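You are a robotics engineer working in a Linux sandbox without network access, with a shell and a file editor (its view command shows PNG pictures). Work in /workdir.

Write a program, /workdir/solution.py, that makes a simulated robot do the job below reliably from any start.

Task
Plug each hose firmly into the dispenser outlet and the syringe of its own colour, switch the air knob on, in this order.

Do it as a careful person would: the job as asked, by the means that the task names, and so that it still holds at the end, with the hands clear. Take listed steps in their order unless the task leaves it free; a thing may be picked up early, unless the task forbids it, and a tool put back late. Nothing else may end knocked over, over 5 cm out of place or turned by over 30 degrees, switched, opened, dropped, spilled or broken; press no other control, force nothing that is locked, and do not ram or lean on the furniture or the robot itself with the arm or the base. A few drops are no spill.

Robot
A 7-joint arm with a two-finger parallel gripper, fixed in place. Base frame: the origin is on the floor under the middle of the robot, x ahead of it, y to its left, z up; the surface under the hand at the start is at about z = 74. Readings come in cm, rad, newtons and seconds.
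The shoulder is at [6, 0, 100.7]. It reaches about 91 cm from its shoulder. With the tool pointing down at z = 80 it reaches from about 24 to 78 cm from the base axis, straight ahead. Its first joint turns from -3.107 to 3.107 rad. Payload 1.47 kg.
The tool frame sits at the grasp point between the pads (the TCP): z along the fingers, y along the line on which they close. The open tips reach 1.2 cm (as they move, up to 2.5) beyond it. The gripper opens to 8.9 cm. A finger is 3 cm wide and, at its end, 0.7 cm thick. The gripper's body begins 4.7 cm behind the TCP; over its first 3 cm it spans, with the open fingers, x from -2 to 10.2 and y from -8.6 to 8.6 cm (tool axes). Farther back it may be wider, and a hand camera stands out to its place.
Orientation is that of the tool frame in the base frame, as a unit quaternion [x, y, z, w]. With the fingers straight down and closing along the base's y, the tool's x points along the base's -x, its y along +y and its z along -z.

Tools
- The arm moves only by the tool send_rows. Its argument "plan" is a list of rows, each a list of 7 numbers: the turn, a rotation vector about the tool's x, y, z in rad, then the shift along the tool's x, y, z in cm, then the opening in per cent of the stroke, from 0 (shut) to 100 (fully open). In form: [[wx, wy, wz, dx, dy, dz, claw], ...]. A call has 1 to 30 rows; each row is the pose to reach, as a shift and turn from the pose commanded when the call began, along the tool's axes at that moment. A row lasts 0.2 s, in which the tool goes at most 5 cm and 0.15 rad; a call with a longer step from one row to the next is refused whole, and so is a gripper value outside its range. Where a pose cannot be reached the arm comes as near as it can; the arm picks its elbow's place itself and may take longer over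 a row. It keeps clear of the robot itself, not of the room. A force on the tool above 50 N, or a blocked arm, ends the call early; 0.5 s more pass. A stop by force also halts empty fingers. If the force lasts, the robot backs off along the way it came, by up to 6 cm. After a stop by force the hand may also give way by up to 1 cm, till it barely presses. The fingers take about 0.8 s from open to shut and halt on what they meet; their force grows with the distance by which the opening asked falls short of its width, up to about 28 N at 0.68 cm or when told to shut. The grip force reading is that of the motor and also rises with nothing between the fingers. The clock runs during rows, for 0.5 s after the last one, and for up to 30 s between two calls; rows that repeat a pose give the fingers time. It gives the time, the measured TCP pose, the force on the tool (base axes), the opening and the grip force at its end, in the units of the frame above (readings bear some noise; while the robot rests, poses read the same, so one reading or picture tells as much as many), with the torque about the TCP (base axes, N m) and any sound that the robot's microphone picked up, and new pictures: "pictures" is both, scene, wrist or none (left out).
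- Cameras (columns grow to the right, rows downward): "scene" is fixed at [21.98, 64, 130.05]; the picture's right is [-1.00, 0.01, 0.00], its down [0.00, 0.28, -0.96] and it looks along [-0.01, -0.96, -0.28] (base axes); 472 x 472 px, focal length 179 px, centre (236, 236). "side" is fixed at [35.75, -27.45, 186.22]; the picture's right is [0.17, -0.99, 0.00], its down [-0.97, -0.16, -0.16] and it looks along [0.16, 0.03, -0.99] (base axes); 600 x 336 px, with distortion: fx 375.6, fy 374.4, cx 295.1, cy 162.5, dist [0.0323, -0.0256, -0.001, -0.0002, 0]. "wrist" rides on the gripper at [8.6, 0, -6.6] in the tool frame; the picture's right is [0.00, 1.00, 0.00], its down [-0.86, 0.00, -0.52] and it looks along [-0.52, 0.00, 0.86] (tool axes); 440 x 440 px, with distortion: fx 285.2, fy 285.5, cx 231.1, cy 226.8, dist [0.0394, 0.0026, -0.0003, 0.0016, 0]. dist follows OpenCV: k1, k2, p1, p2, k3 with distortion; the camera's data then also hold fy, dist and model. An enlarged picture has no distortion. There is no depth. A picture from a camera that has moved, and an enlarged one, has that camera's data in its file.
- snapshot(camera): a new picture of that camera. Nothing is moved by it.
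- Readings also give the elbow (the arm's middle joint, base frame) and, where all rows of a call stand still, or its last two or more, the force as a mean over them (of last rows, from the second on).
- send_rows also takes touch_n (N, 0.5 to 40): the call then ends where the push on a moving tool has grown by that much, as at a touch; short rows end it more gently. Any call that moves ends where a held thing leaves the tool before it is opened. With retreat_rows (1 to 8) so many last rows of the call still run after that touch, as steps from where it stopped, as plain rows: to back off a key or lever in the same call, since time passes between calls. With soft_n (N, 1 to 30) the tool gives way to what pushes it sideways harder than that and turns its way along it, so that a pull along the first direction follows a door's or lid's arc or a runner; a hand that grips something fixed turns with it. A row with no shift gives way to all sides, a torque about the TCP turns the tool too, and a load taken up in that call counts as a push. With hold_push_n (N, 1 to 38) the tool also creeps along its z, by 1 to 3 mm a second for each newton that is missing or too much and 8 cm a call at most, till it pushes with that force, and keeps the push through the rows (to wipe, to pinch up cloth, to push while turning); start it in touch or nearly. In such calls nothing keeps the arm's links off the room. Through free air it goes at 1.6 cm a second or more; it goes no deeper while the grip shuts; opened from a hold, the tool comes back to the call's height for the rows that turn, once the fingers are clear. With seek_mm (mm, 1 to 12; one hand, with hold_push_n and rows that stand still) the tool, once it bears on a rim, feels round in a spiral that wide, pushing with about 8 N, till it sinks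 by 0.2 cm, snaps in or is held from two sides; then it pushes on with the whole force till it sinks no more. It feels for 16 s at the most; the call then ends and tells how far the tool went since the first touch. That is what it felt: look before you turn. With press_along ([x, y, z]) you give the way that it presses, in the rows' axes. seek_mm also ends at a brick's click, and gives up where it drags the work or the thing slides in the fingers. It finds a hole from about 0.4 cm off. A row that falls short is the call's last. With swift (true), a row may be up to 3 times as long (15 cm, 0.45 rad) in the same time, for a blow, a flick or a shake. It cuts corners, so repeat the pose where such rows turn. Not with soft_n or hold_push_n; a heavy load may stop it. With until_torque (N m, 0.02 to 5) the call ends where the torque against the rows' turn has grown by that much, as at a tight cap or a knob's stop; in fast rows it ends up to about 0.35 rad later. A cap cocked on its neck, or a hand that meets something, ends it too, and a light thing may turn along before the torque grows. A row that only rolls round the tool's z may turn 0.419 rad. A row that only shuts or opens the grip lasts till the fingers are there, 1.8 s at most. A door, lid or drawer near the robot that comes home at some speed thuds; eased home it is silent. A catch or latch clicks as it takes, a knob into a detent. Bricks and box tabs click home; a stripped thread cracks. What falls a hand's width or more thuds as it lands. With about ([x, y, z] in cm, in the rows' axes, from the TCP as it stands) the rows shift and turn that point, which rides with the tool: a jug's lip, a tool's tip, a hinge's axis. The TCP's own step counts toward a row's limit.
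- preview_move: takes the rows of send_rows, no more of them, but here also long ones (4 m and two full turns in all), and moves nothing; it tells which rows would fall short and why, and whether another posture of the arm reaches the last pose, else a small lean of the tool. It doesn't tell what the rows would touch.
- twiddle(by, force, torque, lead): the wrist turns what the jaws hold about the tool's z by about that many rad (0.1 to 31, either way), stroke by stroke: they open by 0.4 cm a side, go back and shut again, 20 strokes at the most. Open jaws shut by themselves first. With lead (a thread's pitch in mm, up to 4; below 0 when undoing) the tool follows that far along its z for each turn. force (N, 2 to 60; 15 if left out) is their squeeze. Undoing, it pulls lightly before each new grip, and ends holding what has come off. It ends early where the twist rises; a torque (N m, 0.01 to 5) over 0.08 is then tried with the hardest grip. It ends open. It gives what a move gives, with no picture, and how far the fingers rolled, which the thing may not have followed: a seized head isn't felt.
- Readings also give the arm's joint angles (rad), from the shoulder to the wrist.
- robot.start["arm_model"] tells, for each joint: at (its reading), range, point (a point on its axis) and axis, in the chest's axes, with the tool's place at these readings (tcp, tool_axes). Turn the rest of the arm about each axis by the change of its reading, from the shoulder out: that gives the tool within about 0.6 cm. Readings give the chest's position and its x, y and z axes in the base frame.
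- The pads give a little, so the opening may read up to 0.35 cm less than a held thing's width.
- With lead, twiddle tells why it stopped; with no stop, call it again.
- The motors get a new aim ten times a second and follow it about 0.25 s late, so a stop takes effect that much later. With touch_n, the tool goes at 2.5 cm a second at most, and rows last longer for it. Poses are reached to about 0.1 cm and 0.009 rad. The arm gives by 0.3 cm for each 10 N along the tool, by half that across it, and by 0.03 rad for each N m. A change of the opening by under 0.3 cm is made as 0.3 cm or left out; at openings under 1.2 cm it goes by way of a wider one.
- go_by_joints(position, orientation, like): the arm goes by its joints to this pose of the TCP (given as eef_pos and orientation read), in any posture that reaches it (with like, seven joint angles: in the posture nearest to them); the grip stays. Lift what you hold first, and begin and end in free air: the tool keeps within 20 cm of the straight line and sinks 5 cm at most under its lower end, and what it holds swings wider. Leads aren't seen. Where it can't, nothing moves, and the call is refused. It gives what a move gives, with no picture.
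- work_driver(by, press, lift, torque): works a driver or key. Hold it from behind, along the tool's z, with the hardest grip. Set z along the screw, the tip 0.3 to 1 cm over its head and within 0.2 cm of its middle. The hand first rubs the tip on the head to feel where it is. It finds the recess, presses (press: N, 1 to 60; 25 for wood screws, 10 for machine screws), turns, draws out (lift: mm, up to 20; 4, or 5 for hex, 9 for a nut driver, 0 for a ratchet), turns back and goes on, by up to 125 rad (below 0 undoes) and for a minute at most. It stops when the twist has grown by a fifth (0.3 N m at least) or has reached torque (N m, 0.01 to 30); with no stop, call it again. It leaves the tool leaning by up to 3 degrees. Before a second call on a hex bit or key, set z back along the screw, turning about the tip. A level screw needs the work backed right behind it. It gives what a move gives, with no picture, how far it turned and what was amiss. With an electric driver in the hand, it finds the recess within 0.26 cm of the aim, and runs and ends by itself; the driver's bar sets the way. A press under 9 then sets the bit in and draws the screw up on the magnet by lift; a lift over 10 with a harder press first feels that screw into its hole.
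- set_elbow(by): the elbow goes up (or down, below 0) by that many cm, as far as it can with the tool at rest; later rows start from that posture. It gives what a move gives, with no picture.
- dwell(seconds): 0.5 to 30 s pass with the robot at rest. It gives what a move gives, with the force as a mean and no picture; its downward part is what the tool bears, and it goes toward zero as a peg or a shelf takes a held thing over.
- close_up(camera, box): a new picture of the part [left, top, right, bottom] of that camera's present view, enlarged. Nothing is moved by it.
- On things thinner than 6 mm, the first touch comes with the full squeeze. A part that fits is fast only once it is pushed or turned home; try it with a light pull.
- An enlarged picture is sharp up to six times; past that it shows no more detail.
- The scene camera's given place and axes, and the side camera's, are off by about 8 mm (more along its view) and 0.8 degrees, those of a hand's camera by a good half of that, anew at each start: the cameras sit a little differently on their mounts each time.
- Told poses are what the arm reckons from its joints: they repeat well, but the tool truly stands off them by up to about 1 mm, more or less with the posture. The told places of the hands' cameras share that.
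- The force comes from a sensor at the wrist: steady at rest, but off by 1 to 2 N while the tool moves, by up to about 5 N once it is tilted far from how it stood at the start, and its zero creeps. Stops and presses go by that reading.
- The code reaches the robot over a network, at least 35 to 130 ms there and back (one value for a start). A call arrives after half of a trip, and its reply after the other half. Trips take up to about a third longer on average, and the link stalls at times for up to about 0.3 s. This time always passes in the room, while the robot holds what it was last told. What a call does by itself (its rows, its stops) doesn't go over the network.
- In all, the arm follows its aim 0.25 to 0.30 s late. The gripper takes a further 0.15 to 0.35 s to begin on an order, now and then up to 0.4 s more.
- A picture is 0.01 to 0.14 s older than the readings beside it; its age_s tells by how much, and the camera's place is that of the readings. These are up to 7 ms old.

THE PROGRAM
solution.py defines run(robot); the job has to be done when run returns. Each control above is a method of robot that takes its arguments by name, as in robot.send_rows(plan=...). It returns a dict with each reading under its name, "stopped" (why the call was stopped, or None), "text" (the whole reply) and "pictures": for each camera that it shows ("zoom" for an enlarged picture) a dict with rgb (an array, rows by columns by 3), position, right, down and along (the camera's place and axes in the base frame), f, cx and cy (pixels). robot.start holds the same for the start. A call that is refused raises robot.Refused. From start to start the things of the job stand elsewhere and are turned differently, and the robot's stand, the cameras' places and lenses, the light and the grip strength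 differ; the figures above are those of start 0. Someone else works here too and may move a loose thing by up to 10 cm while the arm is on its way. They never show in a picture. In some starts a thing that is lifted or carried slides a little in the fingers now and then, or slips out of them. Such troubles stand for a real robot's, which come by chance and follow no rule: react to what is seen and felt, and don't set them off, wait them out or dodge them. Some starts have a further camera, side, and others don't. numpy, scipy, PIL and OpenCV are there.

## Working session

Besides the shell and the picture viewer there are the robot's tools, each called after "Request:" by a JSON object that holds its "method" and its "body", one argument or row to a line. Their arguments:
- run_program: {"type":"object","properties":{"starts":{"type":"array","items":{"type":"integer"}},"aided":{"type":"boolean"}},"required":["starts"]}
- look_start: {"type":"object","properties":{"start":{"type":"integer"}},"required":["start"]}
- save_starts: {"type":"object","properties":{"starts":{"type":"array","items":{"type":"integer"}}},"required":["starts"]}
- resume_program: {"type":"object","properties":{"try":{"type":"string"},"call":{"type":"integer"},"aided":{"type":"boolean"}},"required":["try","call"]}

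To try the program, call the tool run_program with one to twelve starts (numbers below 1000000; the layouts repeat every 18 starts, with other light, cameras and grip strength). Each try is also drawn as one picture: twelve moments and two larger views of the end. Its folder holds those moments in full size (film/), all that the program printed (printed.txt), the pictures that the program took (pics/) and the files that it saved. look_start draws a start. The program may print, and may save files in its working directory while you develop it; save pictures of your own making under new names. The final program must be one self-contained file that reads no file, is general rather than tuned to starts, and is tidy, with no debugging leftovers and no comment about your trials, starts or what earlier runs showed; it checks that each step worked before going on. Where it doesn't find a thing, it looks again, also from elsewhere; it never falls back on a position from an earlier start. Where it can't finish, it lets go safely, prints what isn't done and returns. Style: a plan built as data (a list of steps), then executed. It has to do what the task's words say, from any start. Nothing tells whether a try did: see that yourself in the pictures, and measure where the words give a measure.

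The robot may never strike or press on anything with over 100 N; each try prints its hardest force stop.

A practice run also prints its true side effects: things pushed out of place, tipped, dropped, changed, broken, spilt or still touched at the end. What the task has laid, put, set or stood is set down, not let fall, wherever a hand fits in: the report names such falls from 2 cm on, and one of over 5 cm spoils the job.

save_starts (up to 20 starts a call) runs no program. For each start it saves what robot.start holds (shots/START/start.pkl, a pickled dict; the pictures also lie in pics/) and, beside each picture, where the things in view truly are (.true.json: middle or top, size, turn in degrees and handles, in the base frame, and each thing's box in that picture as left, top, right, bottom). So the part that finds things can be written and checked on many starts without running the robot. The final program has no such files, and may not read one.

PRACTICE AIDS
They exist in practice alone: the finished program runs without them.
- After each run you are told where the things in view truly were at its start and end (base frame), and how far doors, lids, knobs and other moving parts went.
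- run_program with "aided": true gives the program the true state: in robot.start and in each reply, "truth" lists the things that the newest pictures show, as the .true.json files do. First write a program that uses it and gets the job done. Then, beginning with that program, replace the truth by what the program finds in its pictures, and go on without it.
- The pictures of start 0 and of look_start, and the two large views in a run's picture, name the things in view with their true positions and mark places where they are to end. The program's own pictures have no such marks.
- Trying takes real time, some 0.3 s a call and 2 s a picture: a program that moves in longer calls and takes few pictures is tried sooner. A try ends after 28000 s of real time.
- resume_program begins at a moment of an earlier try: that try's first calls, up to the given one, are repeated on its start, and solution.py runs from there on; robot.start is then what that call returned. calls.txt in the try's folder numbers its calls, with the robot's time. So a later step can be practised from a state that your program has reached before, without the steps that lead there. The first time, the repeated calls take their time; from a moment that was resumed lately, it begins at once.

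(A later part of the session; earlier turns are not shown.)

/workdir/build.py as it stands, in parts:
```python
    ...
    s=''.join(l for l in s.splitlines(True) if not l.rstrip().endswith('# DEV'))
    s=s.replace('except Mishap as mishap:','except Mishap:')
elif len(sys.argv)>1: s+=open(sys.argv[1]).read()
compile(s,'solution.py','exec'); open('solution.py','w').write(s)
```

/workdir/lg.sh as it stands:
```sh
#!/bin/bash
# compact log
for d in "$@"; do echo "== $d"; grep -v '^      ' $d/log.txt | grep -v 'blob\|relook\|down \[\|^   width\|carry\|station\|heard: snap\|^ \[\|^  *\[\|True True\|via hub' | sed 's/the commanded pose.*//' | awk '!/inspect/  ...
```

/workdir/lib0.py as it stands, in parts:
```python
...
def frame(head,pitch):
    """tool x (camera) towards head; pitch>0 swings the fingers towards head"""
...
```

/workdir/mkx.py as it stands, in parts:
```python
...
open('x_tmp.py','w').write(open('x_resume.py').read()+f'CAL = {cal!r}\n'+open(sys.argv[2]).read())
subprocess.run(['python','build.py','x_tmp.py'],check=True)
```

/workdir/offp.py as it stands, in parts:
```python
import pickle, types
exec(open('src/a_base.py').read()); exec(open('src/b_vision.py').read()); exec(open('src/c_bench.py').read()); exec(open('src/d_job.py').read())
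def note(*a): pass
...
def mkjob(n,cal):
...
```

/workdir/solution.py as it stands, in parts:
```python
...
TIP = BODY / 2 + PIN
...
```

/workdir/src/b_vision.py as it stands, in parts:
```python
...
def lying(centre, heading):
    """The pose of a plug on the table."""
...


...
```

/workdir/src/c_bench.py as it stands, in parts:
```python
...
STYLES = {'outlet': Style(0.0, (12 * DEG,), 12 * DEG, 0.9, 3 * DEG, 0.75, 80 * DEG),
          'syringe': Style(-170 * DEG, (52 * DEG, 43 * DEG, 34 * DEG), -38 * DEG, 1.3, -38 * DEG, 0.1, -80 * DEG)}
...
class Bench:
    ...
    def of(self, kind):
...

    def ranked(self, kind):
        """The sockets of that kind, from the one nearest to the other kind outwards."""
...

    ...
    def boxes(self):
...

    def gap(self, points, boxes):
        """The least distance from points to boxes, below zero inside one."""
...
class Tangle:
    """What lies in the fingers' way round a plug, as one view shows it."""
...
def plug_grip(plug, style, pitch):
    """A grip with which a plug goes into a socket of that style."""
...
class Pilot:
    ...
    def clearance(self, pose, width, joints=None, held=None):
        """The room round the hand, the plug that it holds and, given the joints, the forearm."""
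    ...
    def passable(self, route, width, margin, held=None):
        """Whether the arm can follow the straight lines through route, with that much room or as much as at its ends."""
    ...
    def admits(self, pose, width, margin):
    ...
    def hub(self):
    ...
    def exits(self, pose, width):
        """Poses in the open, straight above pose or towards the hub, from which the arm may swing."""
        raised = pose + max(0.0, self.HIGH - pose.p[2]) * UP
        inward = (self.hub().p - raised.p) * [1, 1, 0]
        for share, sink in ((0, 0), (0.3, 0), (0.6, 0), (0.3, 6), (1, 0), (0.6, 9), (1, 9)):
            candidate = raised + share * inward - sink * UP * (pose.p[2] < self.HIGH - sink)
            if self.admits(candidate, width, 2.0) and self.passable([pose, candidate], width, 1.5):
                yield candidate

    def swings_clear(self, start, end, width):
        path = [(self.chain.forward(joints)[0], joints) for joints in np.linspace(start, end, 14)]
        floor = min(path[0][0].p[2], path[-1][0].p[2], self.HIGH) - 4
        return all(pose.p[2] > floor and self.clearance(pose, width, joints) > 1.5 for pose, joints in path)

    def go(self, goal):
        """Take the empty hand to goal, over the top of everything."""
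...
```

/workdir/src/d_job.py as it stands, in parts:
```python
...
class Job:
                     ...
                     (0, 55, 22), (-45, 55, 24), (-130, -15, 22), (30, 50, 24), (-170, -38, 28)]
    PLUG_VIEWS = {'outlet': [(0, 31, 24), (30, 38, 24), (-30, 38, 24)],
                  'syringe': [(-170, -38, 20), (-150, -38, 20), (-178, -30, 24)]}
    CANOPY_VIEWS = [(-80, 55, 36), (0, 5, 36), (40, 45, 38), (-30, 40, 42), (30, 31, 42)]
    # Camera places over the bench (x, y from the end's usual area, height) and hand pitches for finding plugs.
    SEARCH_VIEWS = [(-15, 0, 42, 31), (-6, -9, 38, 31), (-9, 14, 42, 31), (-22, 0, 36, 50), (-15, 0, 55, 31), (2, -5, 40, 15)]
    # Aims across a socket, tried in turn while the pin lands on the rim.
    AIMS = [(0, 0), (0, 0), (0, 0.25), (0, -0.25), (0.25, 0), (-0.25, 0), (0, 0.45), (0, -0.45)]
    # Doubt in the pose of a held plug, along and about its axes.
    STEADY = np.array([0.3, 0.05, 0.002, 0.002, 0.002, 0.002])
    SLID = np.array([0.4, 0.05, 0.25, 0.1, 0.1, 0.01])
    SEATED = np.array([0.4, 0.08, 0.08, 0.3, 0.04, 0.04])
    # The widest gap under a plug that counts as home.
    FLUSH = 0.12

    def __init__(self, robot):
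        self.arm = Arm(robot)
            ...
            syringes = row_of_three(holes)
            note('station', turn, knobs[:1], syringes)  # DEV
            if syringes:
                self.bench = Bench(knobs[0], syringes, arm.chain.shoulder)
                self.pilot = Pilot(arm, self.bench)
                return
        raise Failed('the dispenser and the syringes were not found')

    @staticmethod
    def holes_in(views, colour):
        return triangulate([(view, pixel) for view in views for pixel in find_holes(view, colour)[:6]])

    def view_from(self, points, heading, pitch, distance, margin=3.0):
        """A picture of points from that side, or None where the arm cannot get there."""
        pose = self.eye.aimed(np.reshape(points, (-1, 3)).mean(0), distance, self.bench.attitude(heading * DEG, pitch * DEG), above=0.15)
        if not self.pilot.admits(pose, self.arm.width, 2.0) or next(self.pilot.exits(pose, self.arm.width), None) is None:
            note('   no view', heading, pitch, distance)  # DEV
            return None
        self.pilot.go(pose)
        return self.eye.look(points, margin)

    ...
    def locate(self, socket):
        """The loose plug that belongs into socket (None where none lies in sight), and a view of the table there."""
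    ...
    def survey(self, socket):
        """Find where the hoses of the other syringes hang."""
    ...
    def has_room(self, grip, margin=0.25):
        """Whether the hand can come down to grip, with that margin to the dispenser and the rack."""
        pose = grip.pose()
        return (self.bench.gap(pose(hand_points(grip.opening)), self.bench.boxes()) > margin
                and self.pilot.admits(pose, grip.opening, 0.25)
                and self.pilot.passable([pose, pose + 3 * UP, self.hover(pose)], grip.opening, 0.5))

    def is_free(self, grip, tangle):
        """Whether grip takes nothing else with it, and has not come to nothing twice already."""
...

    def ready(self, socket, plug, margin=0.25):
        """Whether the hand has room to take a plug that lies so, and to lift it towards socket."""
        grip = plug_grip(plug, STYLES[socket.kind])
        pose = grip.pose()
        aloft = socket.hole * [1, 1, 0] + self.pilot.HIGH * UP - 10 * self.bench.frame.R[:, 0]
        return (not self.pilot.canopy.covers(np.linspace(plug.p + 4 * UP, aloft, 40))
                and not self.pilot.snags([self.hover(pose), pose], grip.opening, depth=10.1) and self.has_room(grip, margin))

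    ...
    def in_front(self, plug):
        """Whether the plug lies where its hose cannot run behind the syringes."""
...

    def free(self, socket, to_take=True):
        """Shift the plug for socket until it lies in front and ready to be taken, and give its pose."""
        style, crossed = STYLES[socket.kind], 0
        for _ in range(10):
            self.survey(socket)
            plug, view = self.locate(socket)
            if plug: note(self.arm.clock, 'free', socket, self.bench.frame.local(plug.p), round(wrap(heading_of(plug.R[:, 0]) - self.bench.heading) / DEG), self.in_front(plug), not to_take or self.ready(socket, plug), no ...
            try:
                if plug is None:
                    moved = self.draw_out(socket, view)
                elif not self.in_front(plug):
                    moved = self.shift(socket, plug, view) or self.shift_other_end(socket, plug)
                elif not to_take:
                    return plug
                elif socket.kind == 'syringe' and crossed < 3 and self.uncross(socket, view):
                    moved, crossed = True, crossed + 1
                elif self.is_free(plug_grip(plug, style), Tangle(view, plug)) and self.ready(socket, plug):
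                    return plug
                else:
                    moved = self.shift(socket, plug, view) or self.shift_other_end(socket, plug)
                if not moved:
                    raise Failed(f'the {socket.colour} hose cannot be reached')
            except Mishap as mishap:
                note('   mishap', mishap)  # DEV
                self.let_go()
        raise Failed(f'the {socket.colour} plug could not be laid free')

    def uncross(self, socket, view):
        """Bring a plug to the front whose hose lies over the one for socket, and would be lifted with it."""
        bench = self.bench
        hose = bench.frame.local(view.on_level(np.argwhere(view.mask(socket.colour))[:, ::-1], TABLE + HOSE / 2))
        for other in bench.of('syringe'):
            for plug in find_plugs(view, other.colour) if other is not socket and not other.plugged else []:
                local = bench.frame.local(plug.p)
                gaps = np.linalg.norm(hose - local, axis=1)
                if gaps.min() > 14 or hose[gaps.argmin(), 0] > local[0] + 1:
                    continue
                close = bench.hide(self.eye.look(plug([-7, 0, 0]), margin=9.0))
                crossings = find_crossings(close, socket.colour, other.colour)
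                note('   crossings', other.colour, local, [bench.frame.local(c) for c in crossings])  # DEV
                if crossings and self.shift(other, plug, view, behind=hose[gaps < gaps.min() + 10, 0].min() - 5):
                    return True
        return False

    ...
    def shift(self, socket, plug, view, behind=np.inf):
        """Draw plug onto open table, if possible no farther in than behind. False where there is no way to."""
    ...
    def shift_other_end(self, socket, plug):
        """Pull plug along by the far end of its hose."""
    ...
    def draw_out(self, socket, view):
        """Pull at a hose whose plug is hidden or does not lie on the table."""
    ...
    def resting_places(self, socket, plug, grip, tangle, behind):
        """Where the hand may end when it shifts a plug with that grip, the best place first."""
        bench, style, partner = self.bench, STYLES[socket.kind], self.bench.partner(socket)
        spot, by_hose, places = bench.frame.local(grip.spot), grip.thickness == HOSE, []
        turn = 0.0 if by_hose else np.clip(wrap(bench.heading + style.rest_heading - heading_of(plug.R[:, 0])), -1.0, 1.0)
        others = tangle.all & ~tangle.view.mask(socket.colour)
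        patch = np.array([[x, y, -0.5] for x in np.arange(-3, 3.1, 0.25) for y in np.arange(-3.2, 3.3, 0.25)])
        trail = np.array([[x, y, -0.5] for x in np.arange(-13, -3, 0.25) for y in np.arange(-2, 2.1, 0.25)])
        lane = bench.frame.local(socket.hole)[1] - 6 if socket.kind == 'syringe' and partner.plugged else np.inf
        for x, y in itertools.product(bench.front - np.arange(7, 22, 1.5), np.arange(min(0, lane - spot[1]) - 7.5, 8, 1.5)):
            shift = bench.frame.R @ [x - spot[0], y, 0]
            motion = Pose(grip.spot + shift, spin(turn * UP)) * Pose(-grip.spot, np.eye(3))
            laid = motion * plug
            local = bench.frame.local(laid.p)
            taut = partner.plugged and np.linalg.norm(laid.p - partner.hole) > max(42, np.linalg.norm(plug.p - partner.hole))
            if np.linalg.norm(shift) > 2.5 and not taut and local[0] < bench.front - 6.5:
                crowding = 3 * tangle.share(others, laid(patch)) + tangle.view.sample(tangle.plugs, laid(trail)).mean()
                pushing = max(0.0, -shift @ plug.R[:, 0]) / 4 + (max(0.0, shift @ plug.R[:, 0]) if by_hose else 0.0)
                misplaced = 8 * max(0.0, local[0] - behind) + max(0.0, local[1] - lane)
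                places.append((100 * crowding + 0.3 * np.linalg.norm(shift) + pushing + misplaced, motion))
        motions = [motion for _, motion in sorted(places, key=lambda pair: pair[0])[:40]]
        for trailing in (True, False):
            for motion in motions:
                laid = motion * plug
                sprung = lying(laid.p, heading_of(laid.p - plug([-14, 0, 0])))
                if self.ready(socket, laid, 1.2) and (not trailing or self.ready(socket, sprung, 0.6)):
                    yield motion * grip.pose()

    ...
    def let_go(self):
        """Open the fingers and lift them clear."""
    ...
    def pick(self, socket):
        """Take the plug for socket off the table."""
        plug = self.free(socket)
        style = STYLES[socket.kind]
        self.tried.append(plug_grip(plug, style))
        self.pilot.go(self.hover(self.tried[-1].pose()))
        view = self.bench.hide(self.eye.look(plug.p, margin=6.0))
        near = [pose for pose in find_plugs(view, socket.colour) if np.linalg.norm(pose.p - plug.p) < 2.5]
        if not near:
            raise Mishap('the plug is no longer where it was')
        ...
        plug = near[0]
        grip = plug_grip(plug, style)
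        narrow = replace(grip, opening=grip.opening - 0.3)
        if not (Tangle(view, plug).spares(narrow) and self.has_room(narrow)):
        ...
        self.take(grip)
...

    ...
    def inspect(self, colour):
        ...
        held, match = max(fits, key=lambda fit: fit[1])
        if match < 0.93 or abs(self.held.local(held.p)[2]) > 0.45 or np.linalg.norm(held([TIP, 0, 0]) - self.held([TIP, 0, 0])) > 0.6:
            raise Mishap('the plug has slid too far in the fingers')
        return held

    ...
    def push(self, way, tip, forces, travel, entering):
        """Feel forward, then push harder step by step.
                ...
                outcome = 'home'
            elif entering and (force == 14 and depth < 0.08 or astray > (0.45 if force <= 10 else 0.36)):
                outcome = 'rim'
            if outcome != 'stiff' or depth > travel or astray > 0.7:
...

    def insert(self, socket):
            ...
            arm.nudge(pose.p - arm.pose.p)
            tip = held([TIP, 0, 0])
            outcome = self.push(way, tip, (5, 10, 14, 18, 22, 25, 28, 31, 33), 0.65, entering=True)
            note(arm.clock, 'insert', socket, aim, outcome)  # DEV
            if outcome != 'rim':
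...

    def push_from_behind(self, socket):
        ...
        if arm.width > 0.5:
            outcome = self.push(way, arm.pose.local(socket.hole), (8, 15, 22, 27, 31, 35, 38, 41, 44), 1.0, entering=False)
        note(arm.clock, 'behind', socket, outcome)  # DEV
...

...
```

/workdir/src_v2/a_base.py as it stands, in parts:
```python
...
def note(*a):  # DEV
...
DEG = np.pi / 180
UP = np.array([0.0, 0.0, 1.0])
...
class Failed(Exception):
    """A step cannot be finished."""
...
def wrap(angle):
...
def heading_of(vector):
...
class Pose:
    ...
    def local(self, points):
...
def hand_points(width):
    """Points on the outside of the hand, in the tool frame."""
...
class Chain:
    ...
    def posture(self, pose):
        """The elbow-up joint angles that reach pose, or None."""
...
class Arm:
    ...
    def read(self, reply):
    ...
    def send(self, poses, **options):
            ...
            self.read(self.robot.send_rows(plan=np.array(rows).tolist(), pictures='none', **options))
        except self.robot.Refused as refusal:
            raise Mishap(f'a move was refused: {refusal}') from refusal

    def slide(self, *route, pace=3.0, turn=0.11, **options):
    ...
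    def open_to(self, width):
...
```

```bash
cd /workdir && python - <<'E'
import re
s=open('src/d_job.py').read()

s=s.replace('''        pose = grip.pose()
        return (self.bench.gap(pose(hand_points(grip.opening)), self.bench.boxes()) > margin
                and self.pilot.admits(pose, grip.opening, 0.25)
                and self.pilot.passable([pose, pose + 3 * UP, self.hover(pose)], grip.opening, 0.5))
''','''        pose = grip.pose()
        return (self.bench.gap(pose(hand_points(grip.opening)), self.bench.boxes()) > margin
                and self.pilot.admits(pose, grip.opening, 0.25)
                and self.pilot.passable([pose, pose + 3 * UP, self.hover(pose)], grip.opening, 0.5)
                and self.pilot.reaches(self.hover(pose), grip.opening))
''')

s=s.replace('''    def ready(self, socket, plug, margin=0.25):
        """Whether the hand has room to take a plug that lies so, and to lift it towards socket."""
        grip = plug_grip(plug, STYLES[socket.kind])
        pose = grip.pose()
''','''    def ready(self, socket, plug, pitch, margin=0.25):
        """Whether the hand has room to take a plug that lies so, and to lift it towards socket."""
        grip = plug_grip(plug, STYLES[socket.kind], pitch)
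        pose = grip.pose()
''')
s=s.replace('''    @staticmethod
    def hover(pose):''','''    def grip_for(self, socket, plug, view):
        """The best grip that takes plug to socket as it lies, or None."""
        style, tangle = STYLES[socket.kind], Tangle(view, plug)
        grips = [plug_grip(plug, style, pitch) for pitch in style.pick_pitches]
        return next((grip for grip in grips if self.is_free(grip, tangle) and self.ready(socket, plug, grip.pitch)), None)

    @staticmethod
    def hover(pose):''')
old=s[s.index('    def free(self, socket, to_take=True):'):s.index('    def uncross(self')]
new='''    def free(self, socket, to_take=True):
        """Shift the plug for socket until it lies in front and ready to be taken. Gives its pose and the grip for it."""
        crossed = 0
        for _ in range(10):
            self.survey(socket)
            plug, view = self.locate(socket)
            if plug: note(self.arm.clock, 'free', socket, self.bench.frame.local(plug.p), round(wrap(heading_of(plug.R[:, 0]) - self.bench.heading) / DEG), self.in_front(plug), to_take and [(self.is_free(plug_grip(plug, STYLES[socket.kind], p), Tangle(view, plug)), bool(self.ready(socket, plug, p))) for p in STYLES[socket.kind].pick_pitches])  # DEV
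            try:
                if plug is None:
                    moved = self.draw_out(socket, view)
                elif not self.in_front(plug):
                    moved = self.shift(socket, plug, view) or self.shift_other_end(socket, plug)
                elif not to_take:
                    return plug, None
                elif socket.kind == 'syringe' and crossed < 3 and self.uncross(socket, view):
                    moved, crossed = True, crossed + 1
                else:
                    grip = self.grip_for(socket, plug, view)
                    if grip:
                        return plug, grip
                    moved = self.shift(socket, plug, view) or self.shift_other_end(socket, plug)
                if not moved:
                    raise Failed(f'the {socket.colour} hose cannot be reached')
            except Mishap:
                note('   mishap', repr(__import__('sys').exc_info()[1]))  # DEV
                self.let_go()
        raise Failed(f'the {socket.colour} plug could not be laid free')

'''
s=s.replace(old,new)
s=s.replace('''                if self.ready(socket, laid, 1.2) and (not trailing or self.ready(socket, sprung, 0.6)):''',
'''                if self.ready(socket, laid, pitch, 1.2) and (not trailing or self.ready(socket, sprung, pitch, 0.6)):''')
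s=s.replace('''        motions = [motion for _, motion in sorted(places, key=lambda pair: pair[0])[:40]]
''','''        motions, pitch = [motion for _, motion in sorted(places, key=lambda pair: pair[0])[:60]], style.pick_pitches[0]
''')
s=s.replace('''        plug = self.free(socket)
        style = STYLES[socket.kind]
        self.tried.append(plug_grip(plug, style))
        self.pilot.go(self.hover(self.tried[-1].pose()))
''','''        plug, grip = self.free(socket)
        self.tried.append(grip)
        self.arm.open_to(grip.opening)
        self.pilot.go(self.hover(grip.pose()))
''')
s=s.replace('''        grip = plug_grip(plug, style)
        narrow''','''        grip = plug_grip(plug, STYLES[socket.kind], grip.pitch)
        narrow''')
s=s.replace('''        except Mishap as mishap:
            note('   put back:', mishap)  # DEV
''','''        except Mishap:
            note('   put back:', repr(__import__('sys').exc_info()[1]))  # DEV
''')
s=s.replace('''        if not self.pilot.admits(pose, self.arm.width, 2.0) or next(self.pilot.exits(pose, self.arm.width), None) is None:''',
'''        if not (self.pilot.admits(pose, self.arm.width, 2.0) and self.pilot.reaches(pose, self.arm.width)):''')
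open('src/d_job.py','w').write(s)

s=open('src/c_bench.py').read()
s=s.replace('''    def swings_clear(self''','''    def reaches(self, pose, width):
        return next(self.exits(pose, width), None) is not None

    def swings_clear(self''')
open('src/c_bench.py','w').write(s)
s=open('src/a_base.py').read()
s=s.replace('''        except self.robot.Refused as refusal:
            note('   refused', refusal)  # DEV
''','''        except self.robot.Refused:
            note('   refused', repr(__import__('sys').exc_info()[1]))  # DEV
''')
open('src/a_base.py','w').write(s)
s=open('build.py').read()
s=s.replace("    s=s.replace('except Mishap as mishap:','except Mishap:')\n","")
open('build.py','w').write(s)
E
cat > t30.py <<'E'
exec(open('offp.py').read())
for n,cal,pl,hd,pitches in ((13,'runs/022_start31/cal.pkl',[-12.55,-40.38,74.74],-114,(0,12,52,43,34)),(11,'runs/022_start29/cal.pkl',[-24.3,-31.79,74.73],-65,(52,43,34))):
    job=mkjob(n,cal); b=job.bench; P=job.pilot
    for s in b.of('outlet')+b.ranked('syringe')[:2]: s.state='home'
    plug=lying(b.frame(pl),b.heading+hd*DEG)
    for p in pitches:
        g=plug_grip(plug,STYLES['syringe'],p*DEG); h=job.hover(g.pose())
        for w in (2.7,8.9):
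            out=[]
            raised = h + max(0.0, P.HIGH - h.p[2]) * UP
            inward = (P.hub().p - raised.p) * [1, 1, 0]
            for share, sink in ((0, 0), (0.3, 0), (0.6, 0), (0.3, 6), (1, 0), (0.6, 9), (1, 9),(0,-5),(0,6),(0,9)):
                c = raised + share * inward - sink * UP * (h.p[2] < P.HIGH - sink)
                j=P.chain.posture(c)
                out.append((round(P.clearance(c,w),1), None if j is None else round(P.clearance(c,w,j),1), int(P.passable([h,c],w,1.5))))
            print(n,p,w,round(P.clearance(h,w),1),[(float(a),b_ if b_ is None else float(b_),c) for a,b_,c in out])
E
ls shots | head -30; python t30.py
```

```text
0
1
10
11
12
13
14
15
16
17
2
3
4
5
6
7
8
9
13 0 2.7 1.0 [(0.8, 0.8, 0), (3.8, 3.8, 0), (8.2, 8.2, 0), (3.7, 3.7, 0), (13.2, 13.2, 0), (4.6, 4.6, 0), (10.3, 10.3, 0), (4.3, 4.3, 0), (0.8, 0.8, 0), (0.8, 0.8, 1)]
13 0 8.9 1.0 [(0.8, 0.8, 0), (3.8, 3.8, 0), (6.5, 6.5, 0), (3.7, 3.7, 0), (11.7, 11.7, 0), (2.3, 2.3, 0), (7.7, 7.7, 0), (4.3, 4.3, 0), (0.8, 0.8, 0), (0.8, 0.8, 1)]
13 12 2.7 1.9 [(2.6, 2.6, 1), (6.1, 6.1, 0), (8.1, 8.1, 1), (2.8, 2.8, 1), (13.5, 13.5, 1), (4.1, 4.1, 0), (10.3, 10.3, 0), (6.7, 6.7, 1), (1.7, 1.7, 1), (1.8, 1.8, 1)]
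13 12 8.9 1.9 [(2.6, 2.6, 1), (5.3, 5.3, 0), (6.3, 6.3, 0), (2.8, 2.8, 0), (11.9, 11.9, 0), (1.3, 1.3, 0), (7.9, 7.9, 0), (6.7, 6.7, 1), (1.7, 1.7, 1), (1.8, 1.8, 1)]
13 52 2.7 -1.3 [(5.5, 5.5, 1), (4.8, 4.8, 1), (6.1, 6.1, 0), (0.8, 0.8, 0), (13.6, 13.6, 1), (2.9, 2.9, 0), (10.5, 10.5, 0), (9.7, 9.7, 1), (0.0, 0.0, 1), (-0.5, -0.5, 1)]
13 52 8.9 -1.3 [(5.6, 5.6, 0), (3.6, 3.6, 0), (5.3, 5.3, 0), (0.0, 0.0, 0), (12.0, 12.0, 0), (0.2, 0.2, 0), (9.2, 9.2, 0), (10.3, 10.3, 0), (0.0, 0.0, 0), (-0.4, -0.4, 0)]
13 43 2.7 -1.3 [(6.4, 6.4, 1), (5.0, 5.0, 1), (6.5, 6.5, 1), (0.6, 0.6, 1), (13.7, 13.7, 1), (3.3, 3.3, 1), (10.8, 10.8, 0), (10.1, 10.1, 1), (1.9, 1.9, 1), (-0.1, -0.1, 1)]
13 43 8.9 -1.3 [(7.3, 7.3, 1), (3.7, 3.7, 1), (5.5, 5.5, 0), (-0.1, -0.1, 0), (12.1, 12.1, 1), (0.3, 0.3, 0), (8.9, 8.9, 0), (10.8, 10.8, 1), (1.9, 1.9, 0), (-0.3, -0.3, 1)]
13 34 2.7 -1.0 [(7.6, 7.6, 1), (5.3, 5.3, 1), (7.0, 7.0, 1), (0.7, 0.7, 1), (13.8, 13.8, 0), (3.4, 3.4, 0), (10.6, 10.6, 0), (10.7, 10.7, 1), (2.5, 2.5, 1), (0.7, 0.7, 1)]
13 34 8.9 -0.9 [(8.3, 8.3, 1), (4.0, 4.0, 1), (5.7, 5.7, 0), (0.4, 0.4, 0), (12.1, 12.1, 0), (0.3, 0.3, 0), (8.6, 8.6, 0), (10.9, 10.9, 1), (2.8, 2.8, 1), (0.4, 0.4, 1)]
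11 52 2.7 10.1 [(16.7, 16.7, 0), (17.4, 17.4, 0), (15.1, 15.1, 0), (15.7, 15.7, 0), (14.2, 14.2, 0), (13.7, 13.7, 0), (10.4, 10.4, 0), (16.7, 16.7, 0), (16.6, None, 0), (14.9, None, 0)]
11 52 8.9 10.1 [(16.3, 16.3, 0), (15.4, 15.4, 0), (13.9, 13.9, 0), (14.2, 14.2, 0), (14.4, 14.4, 0), (12.1, 12.1, 0), (9.7, 9.7, 0), (16.3, 16.3, 0), (15.8, None, 0), (14.9, None, 0)]
11 43 2.7 12.7 [(15.1, 15.1, 1), (16.9, 16.9, 1), (14.8, 14.8, 1), (14.9, 14.9, 1), (14.1, 14.1, 1), (13.5, 13.5, 1), (10.4, 10.4, 1), (15.7, 15.7, 1), (13.7, 13.7, 1), (13.7, 13.7, 1)]
11 43 8.9 12.7 [(15.1, 15.1, 1), (15.0, 15.0, 1), (13.4, 13.4, 1), (13.2, 13.2, 1), (14.3, 14.3, 1), (11.6, 11.6, 1), (9.7, 9.7, 1), (15.1, 15.1, 1), (13.7, 13.7, 1), (13.7, 13.7, 1)]
11 34 2.7 10.9 [(12.2, 12.2, 1), (16.3, 16.3, 1), (14.4, 14.4, 1), (14.2, 14.2, 1), (14.1, 14.1, 1), (12.9, 12.9, 1), (10.4, 10.4, 1), (14.6, 14.6, 1), (10.8, 10.8, 1), (10.8, 10.8, 1)]
11 34 8.9 10.9 [(12.2, 12.2, 1), (14.5, 14.5, 1), (12.9, 12.9, 1), (12.3, 12.3, 1), (14.2, 14.2, 1), (11.2, 11.2, 1), (9.9, 9.9, 1), (13.9, 13.9, 1), (10.8, 10.8, 1), (10.8, 10.8, 1)]
```

```bash
cd /workdir && python - <<'E'
s=open('src/d_job.py').read()
s=s.replace('''        self.arm.open_to(grip.opening)
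        self.pilot.go(self.hover(grip.pose()))
''','''        if not self.pilot.reaches(self.hover(grip.pose()), self.arm.width):
            self.arm.open_to(grip.opening)
        self.pilot.go(self.hover(grip.pose()))
''')
s=s.replace('''        if match < 0.93 or abs(self.held.local(held.p)[2]) > 0.45 or np.linalg.norm(held([TIP, 0, 0]) - self.held([TIP, 0, 0])) > 0.6:
''','''        strayed = np.linalg.norm(held([TIP, 0, 0]) - self.held([TIP, 0, 0]))
        if match < 0.93 or abs(self.held.local(held.p)[2]) > 0.6 or strayed > 0.75:
''')
s=s.replace('''            elif entering and (force == 14 and depth < 0.08 or astray > (0.45 if force <= 10 else 0.36)):
''','''            elif entering and (depth < self.ENTRY.get(force, -np.inf) or astray > (0.45 if force <= 10 else 0.36)):
''')
s=s.replace('''    # Doubt in the pose of a held plug''','''    # The pushes on a plug as it is held and from behind, and the least depth of a pin in its hole at such a push.
    PUSHES = (5, 10, 14, 18, 22, 25, 28, 31, 33)
    PUSHES_BEHIND = (8, 15, 22, 27, 31, 35, 38, 41, 44)
    ENTRY = {14: 0.08, 18: 0.17}
    # Doubt in the pose of a held plug''')
s=s.replace('''            tip = held([TIP, 0, 0])
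            outcome = self.push(way, tip, (5, 10, 14, 18, 22, 25, 28, 31, 33), 0.65, entering=True)
''','''            firm = np.linalg.norm(held.p - self.held.p) < 0.3
            outcome = self.push(way, held([TIP, 0, 0]), self.PUSHES if firm else self.PUSHES[:4], 0.65, entering=True)
''')
s=s.replace('''(8, 15, 22, 27, 31, 35, 38, 41, 44), 1.0, entering=False)''','''self.PUSHES_BEHIND, 1.0, entering=False)''')
open('src/d_job.py','w').write(s)
s=open('src/c_bench.py').read()
s=s.replace('''((0, 0), (0.3, 0), (0.6, 0), (0.3, 6), (1, 0), (0.6, 9), (1, 9))''','''((0, 0), (0.3, 0), (0.6, 0), (0.3, 6), (1, 0), (0, -6), (0.6, 9), (1, 9))''')
open('src/c_bench.py','w').write(s)
E
python build.py && python -m pyflakes solution.py 2>&1 | head; grep -n 'plug_grip\|self.free(\|self.ready(' src/d_job.py | cut -c1-150
```

```text
python3.13: No module named pyflakes
194:        grip = plug_grip(plug, STYLES[socket.kind], pitch)
203:        grips = [plug_grip(plug, style, pitch) for pitch in style.pick_pitches]
204:        return next((grip for grip in grips if self.is_free(grip, tangle) and self.ready(socket, plug, grip.pitch)), None)
217:        self.free(self.bench.ranked('syringe')[rank], to_take=False)
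225:            if plug: note(self.arm.clock, 'free', socket, self.bench.frame.local(plug.p), round(wrap(heading_of(plug.R[:, 0]) - self.bench.heading
361:                if self.ready(socket, laid, pitch, 1.2) and (not trailing or self.ready(socket, sprung, pitch, 0.6)):
391:        plug, grip = self.free(socket)
402:        grip = plug_grip(plug, STYLES[socket.kind], grip.pitch)
```

Request:
{"method": "run_program", "body": {
  "starts": [49,20,18,19,21,23]
}}

```text
start 49: the program ran to its end; ended at 1940 s after 1018 calls; force stops 0; side effects: none; picture: runs/023_start49/film.png
truly, at the start (base frame, cm): yellow hose middle [49.8, 14.4, 74.4]; yellow hose plug middle [29.0, 26.5, 74.7], turned 59.0 degrees; yellow hose plug middle [70.5, 2.0, 74.7], turned -125.0 degrees; green hose middle [38.1, 29.6, 74.5]; green hose plug middle [24.8, 49.5, 74.7], turned 35.0 degrees; green hose plug middle [52.0, 9.8, 74.7], turned -149.0 degrees; red hose middle [46.3, 20.5, 74.3]; red hose plug middle [31.8, 39.9, 74.7], turned 37.0 degrees; red hose plug middle [60.6, 1.0, 74.7], turned -144.0 degrees; air knob middle [46.5, 44.9, 84.2], turned to 0.0 degrees (shut 0.0, open 90.0)
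truly, at the end (base frame, cm): yellow hose middle [50.2, 24.4, 75.7]; yellow hose plug middle [44.0, 39.1, 78.5], turned -44.0 degrees; yellow hose plug middle [64.1, 8.6, 74.8], turned -170.0 degrees; green hose middle [48.5, 26.2, 82.7]; green hose plug middle [48.1, 34.9, 78.5], turned -44.0 degrees; green hose plug middle [58.0, 26.9, 89.7], turned 88.0 degrees; red hose middle [49.7, 28.4, 81.2]; red hose plug middle [39.9, 43.1, 78.5], turned -40.0 degrees; red hose plug middle [62.5, 22.3, 89.7], turned 87.0 degrees; air knob middle [46.5, 44.9, 84.2], turned to 0.0 degrees (shut 0.0, open 90.0)
truly, parts that move: air knob turns from 0 (shut) to 90 (open) degrees: 0 at the start, 0 to 0 on the way, 0 at the end
Not done:
  plug the third syringe (the yellow plug could not be laid free)
  check all plugs (the yellow plug could not be laid free)
  switch the air on (the air stays off, for no plug is home in the yellow syringe)

start 20: the program ran to its end; ended at 672 s after 429 calls; force stops 0; side effects: none; picture: runs/023_start20/film.png
truly, at the start (base frame, cm): yellow hose middle [36.8, 18.2, 74.3]; yellow hose plug middle [18.4, 33.9, 74.7], turned 50.0 degrees; yellow hose plug middle [55.2, 2.5, 74.7], turned -130.0 degrees; green hose middle [50.4, 21.4, 74.4]; green hose plug middle [37.7, 41.8, 74.7], turned 31.0 degrees; green hose plug middle [63.4, 1.1, 74.7], turned -151.0 degrees; red hose middle [39.7, 26.6, 74.4]; red hose plug middle [20.2, 39.4, 74.7], turned 56.0 degrees; red hose plug middle [59.5, 14.4, 74.7], turned -117.0 degrees; air knob middle [46.5, 44.9, 84.2], turned to 0.0 degrees (shut 0.0, open 90.0)
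truly, at the end (base frame, cm): yellow hose middle [52.8, 24.6, 84.0]; yellow hose plug middle [44.0, 39.0, 78.5], turned -45.0 degrees; yellow hose plug middle [67.2, 17.7, 89.7], turned 87.0 degrees; green hose middle [49.1, 25.4, 81.3]; green hose plug middle [48.1, 34.9, 78.5], turned -44.0 degrees; green hose plug middle [58.0, 26.9, 89.7], turned 86.0 degrees; red hose middle [49.0, 30.1, 84.2]; red hose plug middle [39.9, 43.1, 78.5], turned 137.0 degrees; red hose plug middle [62.6, 22.3, 89.7], turned -89.0 degrees; air knob middle [46.5, 44.9, 84.2], turned to 90.0 degrees (shut 0.0, open 90.0)
truly, parts that move: air knob turns from 0 (shut) to 90 (open) degrees: 0 at the start, 0 to 90 on the way, 90 at the end

start 18: the program ran to its end; ended at 624 s after 394 calls; force stops 0; side effects: none; picture: runs/023_start18/film.png
truly, at the start (base frame, cm): yellow hose middle [44.5, -17.7, 74.3]; yellow hose plug middle [45.4, 6.5, 74.7], turned -2.0 degrees; yellow hose plug middle [43.7, -41.9, 74.7], turned 178.0 degrees; green hose middle [57.1, -34.7, 74.3]; green hose plug middle [53.9, -10.6, 74.7], turned 8.0 degrees; green hose plug middle [60.4, -58.6, 74.7], turned -172.0 degrees; red hose middle [51.7, -13.8, 74.3]; red hose plug middle [50.0, 10.3, 74.7], turned 4.0 degrees; red hose plug middle [53.3, -38.0, 74.7], turned -176.0 degrees; air knob middle [69.6, -11.1, 84.2], turned to 0.0 degrees (shut 0.0, open 90.0)
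truly, at the end (base frame, cm): yellow hose middle [59.9, -29.9, 84.3]; yellow hose plug middle [63.7, -13.5, 78.5], turned -88.0 degrees; yellow hose plug middle [65.1, -44.9, 89.9], turned 42.0 degrees; green hose middle [59.0, -27.1, 81.2]; green hose plug middle [63.7, -19.3, 78.5], turned -92.0 degrees; green hose plug middle [65.0, -32.0, 89.7], turned 41.0 degrees; red hose middle [60.1, -23.2, 83.5]; red hose plug middle [63.7, -7.7, 78.5], turned -90.0 degrees; red hose plug middle [65.0, -38.4, 89.7], turned 40.0 degrees; air knob middle [69.6, -11.1, 84.2], turned to 90.0 degrees (shut 0.0, open 90.0)
truly, parts that move: air knob turns from 0 (shut) to 90 (open) degrees: 0 at the start, 0 to 90 on the way, 90 at the end

start 19: the program ran to its end; ended at 769 s after 447 calls; force stops 0; side effects: none; picture: runs/023_start19/film.png
truly, at the start (base frame, cm): yellow hose middle [32.6, 34.3, 74.3]; yellow hose plug middle [15.9, 51.9, 74.7], turned 44.0 degrees; yellow hose plug middle [49.3, 16.8, 74.7], turned -136.0 degrees; green hose middle [34.9, 26.3, 74.3]; green hose plug middle [18.2, 43.9, 74.7], turned 43.0 degrees; green hose plug middle [51.5, 8.8, 74.7], turned -137.0 degrees; red hose middle [47.2, 34.7, 74.6]; red hose plug middle [30.3, 52.3, 74.7], turned 50.0 degrees; red hose plug middle [67.2, 20.9, 74.7], turned -130.0 degrees; air knob middle [39.4, 52.0, 84.2], turned to 0.0 degrees (shut 0.0, open 90.0)
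truly, at the end (base frame, cm): yellow hose middle [45.1, 33.0, 84.2]; yellow hose plug middle [36.8, 46.1, 78.5], turned -47.0 degrees; yellow hose plug middle [60.1, 24.7, 89.7], turned 86.0 degrees; green hose middle [42.0, 32.7, 81.2]; green hose plug middle [41.0, 42.0, 78.5], turned -44.0 degrees; green hose plug middle [50.9, 33.9, 89.7], turned 86.0 degrees; red hose middle [41.4, 36.0, 82.3]; red hose plug middle [32.8, 50.2, 78.5], turned -45.0 degrees; red hose plug middle [55.5, 29.3, 89.7], turned 55.0 degrees; air knob middle [39.4, 52.0, 84.2], turned to 90.0 degrees (shut 0.0, open 90.0)
truly, parts that move: air knob turns from 0 (shut) to 90 (open) degrees: 0 at the start, 0 to 90 on the way, 90 at the end

start 21: the program ran to its end; ended at 717 s after 451 calls; force stops 0; side effects: none; picture: runs/023_start21/film.png
truly, at the start (base frame, cm): yellow hose middle [44.1, -33.0, 74.3]; yellow hose plug middle [41.5, -8.9, 74.7], turned 6.0 degrees; yellow hose plug middle [46.7, -57.1, 74.7], turned -174.0 degrees; green hose middle [50.7, -18.9, 74.3]; green hose plug middle [54.5, 4.9, 74.7], turned -10.0 degrees; green hose plug middle [46.3, -42.7, 74.7], turned 165.0 degrees; red hose middle [56.5, -29.8, 74.3]; red hose plug middle [57.7, -5.6, 74.7], turned -3.0 degrees; red hose plug middle [55.3, -54.0, 74.7], turned 177.0 degrees; air knob middle [69.6, -11.1, 84.2], turned to 0.0 degrees (shut 0.0, open 90.0)
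truly, at the end (base frame, cm): yellow hose middle [59.4, -29.3, 83.8]; yellow hose plug middle [63.7, -13.5, 78.5], turned -89.0 degrees; yellow hose plug middle [64.9, -45.0, 89.8], turned 42.0 degrees; green hose middle [57.3, -26.2, 81.6]; green hose plug middle [63.7, -19.3, 78.5], turned -90.0 degrees; green hose plug middle [65.0, -32.0, 89.7], turned 41.0 degrees; red hose middle [60.4, -23.4, 83.4]; red hose plug middle [63.6, -7.7, 78.6], turned -94.0 degrees; red hose plug middle [65.0, -38.5, 89.7], turned 40.0 degrees; air knob middle [69.6, -11.1, 84.2], turned to 90.0 degrees (shut 0.0, open 90.0)
truly, parts that move: air knob turns from 0 (shut) to 90 (open) degrees: 0 at the start, 0 to 90 on the way, 90 at the end

start 23: the program ran to its end; ended at 624 s after 391 calls; force stops 0; side effects: none; picture: runs/023_start23/film.png
truly, at the start (base frame, cm): yellow hose middle [55.0, 7.3, 74.3]; yellow hose plug middle [36.8, 23.2, 74.7], turned 52.0 degrees; yellow hose plug middle [74.9, -6.8, 74.7], turned -128.0 degrees; green hose middle [62.3, 9.8, 74.4]; green hose plug middle [42.3, 23.7, 74.7], turned 49.0 degrees; green hose plug middle [82.5, -3.6, 74.7], turned -124.0 degrees; red hose middle [47.9, 25.4, 74.3]; red hose plug middle [34.2, 45.1, 74.7], turned 33.0 degrees; red hose plug middle [60.8, 5.6, 74.7], turned -142.0 degrees; air knob middle [53.5, 37.8, 84.2], turned to 0.0 degrees (shut 0.0, open 90.0)
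truly, at the end (base frame, cm): yellow hose middle [60.0, 17.3, 83.5]; yellow hose plug middle [51.1, 31.9, 78.5], turned -43.0 degrees; yellow hose plug middle [74.2, 10.6, 89.7], turned 87.0 degrees; green hose middle [58.2, 19.3, 81.2]; green hose plug middle [55.1, 27.8, 78.5], turned -47.0 degrees; green hose plug middle [65.0, 19.8, 89.7], turned 99.0 degrees; red hose middle [55.3, 22.2, 83.1]; red hose plug middle [46.9, 36.0, 78.5], turned -45.0 degrees; red hose plug middle [69.6, 15.2, 89.7], turned 86.0 degrees; air knob middle [53.5, 37.8, 84.2], turned to 90.0 degrees (shut 0.0, open 90.0)
truly, parts that move: air knob turns from 0 (shut) to 90 (open) degrees: 0 at the start, 0 to 90 on the way, 90 at the end
```

```bash
cd /workdir && ./lg.sh runs/023_start49 | head -120
```

```text
== runs/023_start49
holes 44.85430716906054 [46.49 44.87 84.54] 
79.3 free green syringe [-20.86 -28.76  74.75] -104 True False
79.3 free red syringe [-20.98 -41.14  74.79] -98 True False
79.3 free yellow syringe [-13.3  -47.43  74.77] -80 True False
82.3 free green outlet [-12.16  18.58  74.75] 80 True [(np.True_, True)]
   inspect [ 0.17  0.05 -0.  ] [ 0.   -0.04 -0.02] 0.913 1.52 tip [0.17 0.05 0.  ]
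   inspect [ 0.22 -0.07 -0.11] [30.15 23.7   2.31] 0.906 1.52 tip [ 0.03  0.25 -0.95]
   inspect [-0.09 -0.02 -0.66] [20.65 20.9  -0.83] 0.937 1.52 tip [-0.24  0.1  -1.45]
   inspect [ 0.1   0.11 -0.34] [-23.06  22.72   0.42] 0.93 1.52 tip [-0.07 -0.05 -1.19]
102.0 MISHAP the plug has slid too far in the fingers
126.5 free green outlet [-11.73  18.42  74.75] 75 True [(np.True_, True)]
166.4 insert green outlet (0, 0) home
174.8 free yellow outlet [-30.94  -2.55  74.75] 120 True [(np.True_, True)]
220.4 insert yellow outlet (0, 0) home
229.5 free red outlet [-13.98   6.82  74.74] 82 True [(np.True_, True)]
271.3 insert red outlet (0, 0) home
280.4 free green syringe [-20.93 -29.55  74.74] -94 True [(np.False_, True), (np.False_, True), (np.False_, True)]
   crossings red [-20.72 -40.27  74.78] []
   shift [-20.93 -29.55  74.74] -94 12 1.732 0.1 [-2.43  1.51  0.  ] 6
307.6 free green syringe [-23.67 -28.3   74.73] -91 True [(np.True_, True), (np.True_, True), (np.False_, True)]
   crossings red [-19.56 -37.9   74.76] []
314.6 MISHAP the plug no longer lies free
325.8 free green syringe [-23.6  -28.28  74.74] -91 True [(np.True_, True), (np.True_, True), (np.False_, True)]
   crossings red [-19.53 -37.91  74.76] []
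332.8 MISHAP the plug no longer lies free
344.0 free green syringe [-23.63 -28.31  74.74] -89 True [(np.False_, True), (np.True_, True), (np.False_, True)]
   crossings red [-19.54 -37.88  74.75] []
350.6 MISHAP the plug no longer lies free
361.7 free green syringe [-23.65 -28.31  74.74] -91 True [(np.False_, True), (np.True_, True), (np.False_, True)]
   crossings red [-19.54 -37.91  74.76] []
368.4 MISHAP the plug no longer lies free
379.8 free green syringe [-23.64 -28.33  74.74] -90 True [(np.False_, True), (np.False_, True), (np.False_, True)]
   crossings red [-19.53 -37.9   74.76] []
   shift [-23.64 -28.33  74.74] -90 25 1.732 0.1 [-1.4 -6.   0. ] 6
409.5 free green syringe [-25.23 -34.73  74.73] -94 True [(np.True_, True), (np.True_, True), (np.True_, True)]
   crossings red [-19.66 -39.85  74.78] []
   crossings yellow [-14.06 -42.57  74.75] []
452.9 insert green syringe (0, 0) stiff
474.7 behind green syringe home
492.1 free red syringe [-19.66 -39.74  74.79] -84 True [(np.True_, True), (np.True_, True), (np.True_, True)]
   crossings yellow [-14.06 -42.57  74.74] []
536.8 insert red syringe (0, 0) home
557.8 free yellow syringe [-11.81 -36.63  74.7 ] -110 True [(np.True_, False), (np.True_, False), (np.True_, False)]
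   shift [-12.24 -37.8   74.7 ] -95 0 1.732 0.1 [-0.86 -3.59  0.  ] 6
599.2 free yellow syringe [-12.94 -38.4   74.74] -108 True [(np.True_, False), (np.True_, False), (np.True_, False)]
   shift [-12.94 -38.4   74.74] -93 0 1.732 0.1 [-0.16 -2.99  0.  ] 6
639.5 free yellow syringe [-13.37 -40.01  74.74] -106 True [(np.True_, False), (np.True_, False), (np.True_, False)]
   shift [-13.37 -40.01  74.74] 74 0 1.732 0.1 [ 1.77 -3.    0.  ] 6
683.2 free yellow syringe [-10.73 -38.41  74.74] -110 True [(np.True_, False), (np.True_, False), (np.True_, False)]
   shift [-11.15 -39.58  74.74] -95 0 1.732 0.1 [-1.95 -1.81  0.  ] 6
727.3 free yellow syringe [-13.38 -39.36  74.74] -111 True [(np.True_, False), (np.True_, False), (np.True_, False)]
   shift [-13.38 -39.36  74.74] -96 0 1.732 0.1 [ 1.78 -3.54  0.  ] 6
768.4 free yellow syringe [-11.7  -40.77  74.74] -104 True [(np.True_, False), (np.True_, False), (np.True_, False)]
   shift [-11.7  -40.77  74.74] -104 0 1.732 0.1 [-2.9 -0.   0. ] 6
807.2 free yellow syringe [-14.63 -40.25  74.74] -111 True [(np.True_, False), (np.True_, False), (np.True_, False)]
   shift [-14.63 -40.25  74.74] -111 25 1.732 0.1 [-2.81 -0.02  0.  ] 6
847.1 free yellow syringe [-17.11 -39.5   74.75] -121 True [(np.True_, False), (np.True_, False), (np.True_, False)]
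   shift [-17.11 -39.5   74.75] -121 12 1.732 0.1 [-2.83 -0.52  0.  ] 6
890.2 free yellow syringe [-19.21 -38.17  74.75] -130 True [(np.True_, False), (np.True_, False), (np.True_, False)]
   shift [-19.21 -38.17  74.75] -130 12 1.732 0.1 [-2.12 -1.93  0.  ] 6
935.0 free yellow syringe [-18.99 -36.9   74.75] -133 True [(np.True_, False), (np.True_, False), (np.True_, False)]
   shift [-18.99 -36.9   74.75] -133 25 1.732 0.1 [ 0.14 -3.07  0.  ] 6
960.8 FAILED plug the third syringe the yellow plug could not be laid free
   gap yellow syringe [ 1.5   0.06 -0.04] 0.0
   gap yellow syringe [ 1.17  0.03 -0.04] 0.0
1016.2 free yellow syringe [-18.5  -39.09  74.75] -123 True [(np.True_, False), (np.True_, False), (np.True_, False)]
   shift [-18.5  -39.09  74.75] -123 12 1.732 0.1 [-2.92 -0.94  0.  ] 6
1059.2 free yellow syringe [-19.23 -37.06  74.75] -133 True [(np.True_, False), (np.True_, False), (np.True_, False)]
   shift [-19.23 -37.06  74.75] -133 25 1.732 0.1 [ 0.38 -2.91  0.  ] 6
1100.4 free yellow syringe [-18.63 -39.08  74.75] -122 True [(np.True_, False), (np.True_, False), (np.True_, True)]
1106.8 MISHAP the plug no longer lies free
1126.3 free yellow syringe [-18.62 -39.12  74.75] -122 True [(np.True_, False), (np.True_, False), (np.True_, False)]
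   shift [-18.62 -39.12  74.75] -122 12 1.732 0.1 [-2.81 -0.9   0.  ] 6
1169.6 free yellow syringe [-19.22 -37.07  74.75] -133 True [(np.True_, False), (np.True_, False), (np.True_, False)]
   shift [-19.7  -37.58  74.75] -133 12 1.732 0.1 [-1.59 -2.56  0.  ] 6
1214.1 free yellow syringe [-19.   -36.91  74.74] -134 True [(np.True_, False), (np.True_, False), (np.True_, False)]
   shift [-19.   -36.91  74.74] 46 -15 1.732 0.1 [ 0.6 -3.2  0. ] 6
1255.4 free yellow syringe [-18.24 -38.77  74.74] -124 True [(np.True_, False), (np.True_, False), (np.True_, False)]
   shift [-18.24 -38.77  74.74] -124 25 1.732 0.1 [-2.14 -1.17  0.  ] 6
1296.4 free yellow syringe [-19.32 -38.26  74.75] -129 True [(np.True_, False), (np.True_, False), (np.True_, False)]
   shift [-19.32 -38.26  74.75] -129 25 1.732 0.1 [ 0.46 -3.19  0.  ] 6
1338.8 free yellow syringe [-16.62 -37.76  74.75] -126 True [(np.True_, False), (np.True_, False), (np.True_, False)]
   shift [-16.62 -37.76  74.75] 54 0 1.732 0.1 [ 2.02 -2.13  0.  ] 6
1379.6 free yellow syringe [-14.69 -39.76  74.74] -111 True [(np.True_, False), (np.True_, False), (np.True_, False)]
   shift [-14.69 -39.76  74.74] -111 25 1.732 0.1 [-2.75 -0.15  0.  ] 6
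1420.4 free yellow syringe [-17.27 -39.47  74.75] -121 True [(np.True_, False), (np.True_, False), (np.True_, False)]
   shift [-17.27 -39.47  74.75] -121 12 1.732 0.1 [-2.68 -0.54  0.  ] 6
1464.3 free yellow syringe [-19.72 -38.68  74.75] -125 True [(np.True_, False), (np.True_, False), (np.True_, True)]
   inspect [-0.1   0.08 -0.  ] [ 0.    0.16 -0.  ] 0.956 1.68 tip [-0.1   0.08 -0.01]
   inspect [-0.01  0.13 -0.  ] [ 0.    0.23 -0.02] 0.934 1.68 tip [-0.01  0.12 -0.01]
1486.0 MISHAP the plug has slid too far in the fingers
1516.1 free yellow syringe [-16.24 -34.4   74.73] -169 True [(np.True_, False), (np.True_, False), (np.True_, False)]
   shift [-16.24 -34.4   74.73] -169 0 1.732 0.1 [-5.86 -2.5   0.  ] 6
1560.0 free yellow syringe [-20.64 -34.62  74.73] -165 True [(np.True_, False), (np.True_, False), (np.True_, False)]
   shift [-20.64 -34.62  74.73] -165 12 1.732 0.1 [ 0.67 -5.93  0.  ] 6
1606.2 free yellow syringe [-17.01 -34.46  74.75] -171 True [(np.True_, False), (np.True_, False), (np.True_, False)]
   shift [-17.01 -34.46  74.75] -171 0 1.732 0.1 [-3.59 -2.43  0.  ] 6
1652.0 free yellow syringe [-20.16 -36.51  74.74] -153 True [(np.True_, False), (np.True_, False), (np.True_, False)]
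   shift [-20.16 -36.51  74.74] -153 12 1.732 0.1 [ 0.32 -3.89  0.  ] 6
1697.3 free yellow syringe [-17.42 -35.15  74.74] -159 True [(np.True_, False), (np.True_, False), (np.True_, False)]
   shift [-17.42 -35.15  74.74] -159 0 1.732 0.1 [-0.18 -3.25  0.  ] 6
1740.8 free yellow syringe [-17.14 -37.71  74.75] -138 True [(np.True_, False), (np.True_, False), (np.True_, False)]
   shift [-17.14 -37.71  74.75] -138 25 1.732 0.1 [-1.69 -2.28  0.  ] 6
1781.1 free yellow syringe [-16.37 -36.4   74.74] -142 True [(np.True_, False), (np.True_, False), (np.True_, False)]
   shift [-16.37 -36.4   74.74] -142 0 1.732 0.1 [ 1.77 -3.49  0.  ] 6
1822.3 free yellow syringe [-14.56 -39.04  74.74] -120 True [(np.True_, False), (np.True_, False), (np.True_, False)]
   shift [-14.56 -39.04  74.74] -120 12 1.732 0.1 [ 2.09 -2.46  0.  ] 6
1862.0 free yellow syringe [-11.78 -38.19  74.72] -124 True [(np.True_, False), (np.True_, False), (np.True_, False)]
   shift [-11.78 -38.19  74.72] -109 0 1.732 0.1 [-2.82 -1.71  0.  ] 7
1908.5 free yellow syringe [-14.87 -38.62  74.75] -116 True [(np.True_, False), (np.True_, False), (np.True_, False)]
   shift [-14.87 -38.62  74.75] -116 12 1.732 0.1 [ 0.85 -2.86  0.  ] 6
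1932.5 FAILED check all plugs the yellow plug could not be laid free
1934.2 FAILED switch the air on the air stays off, for no plug is home in the yellow syringe
```

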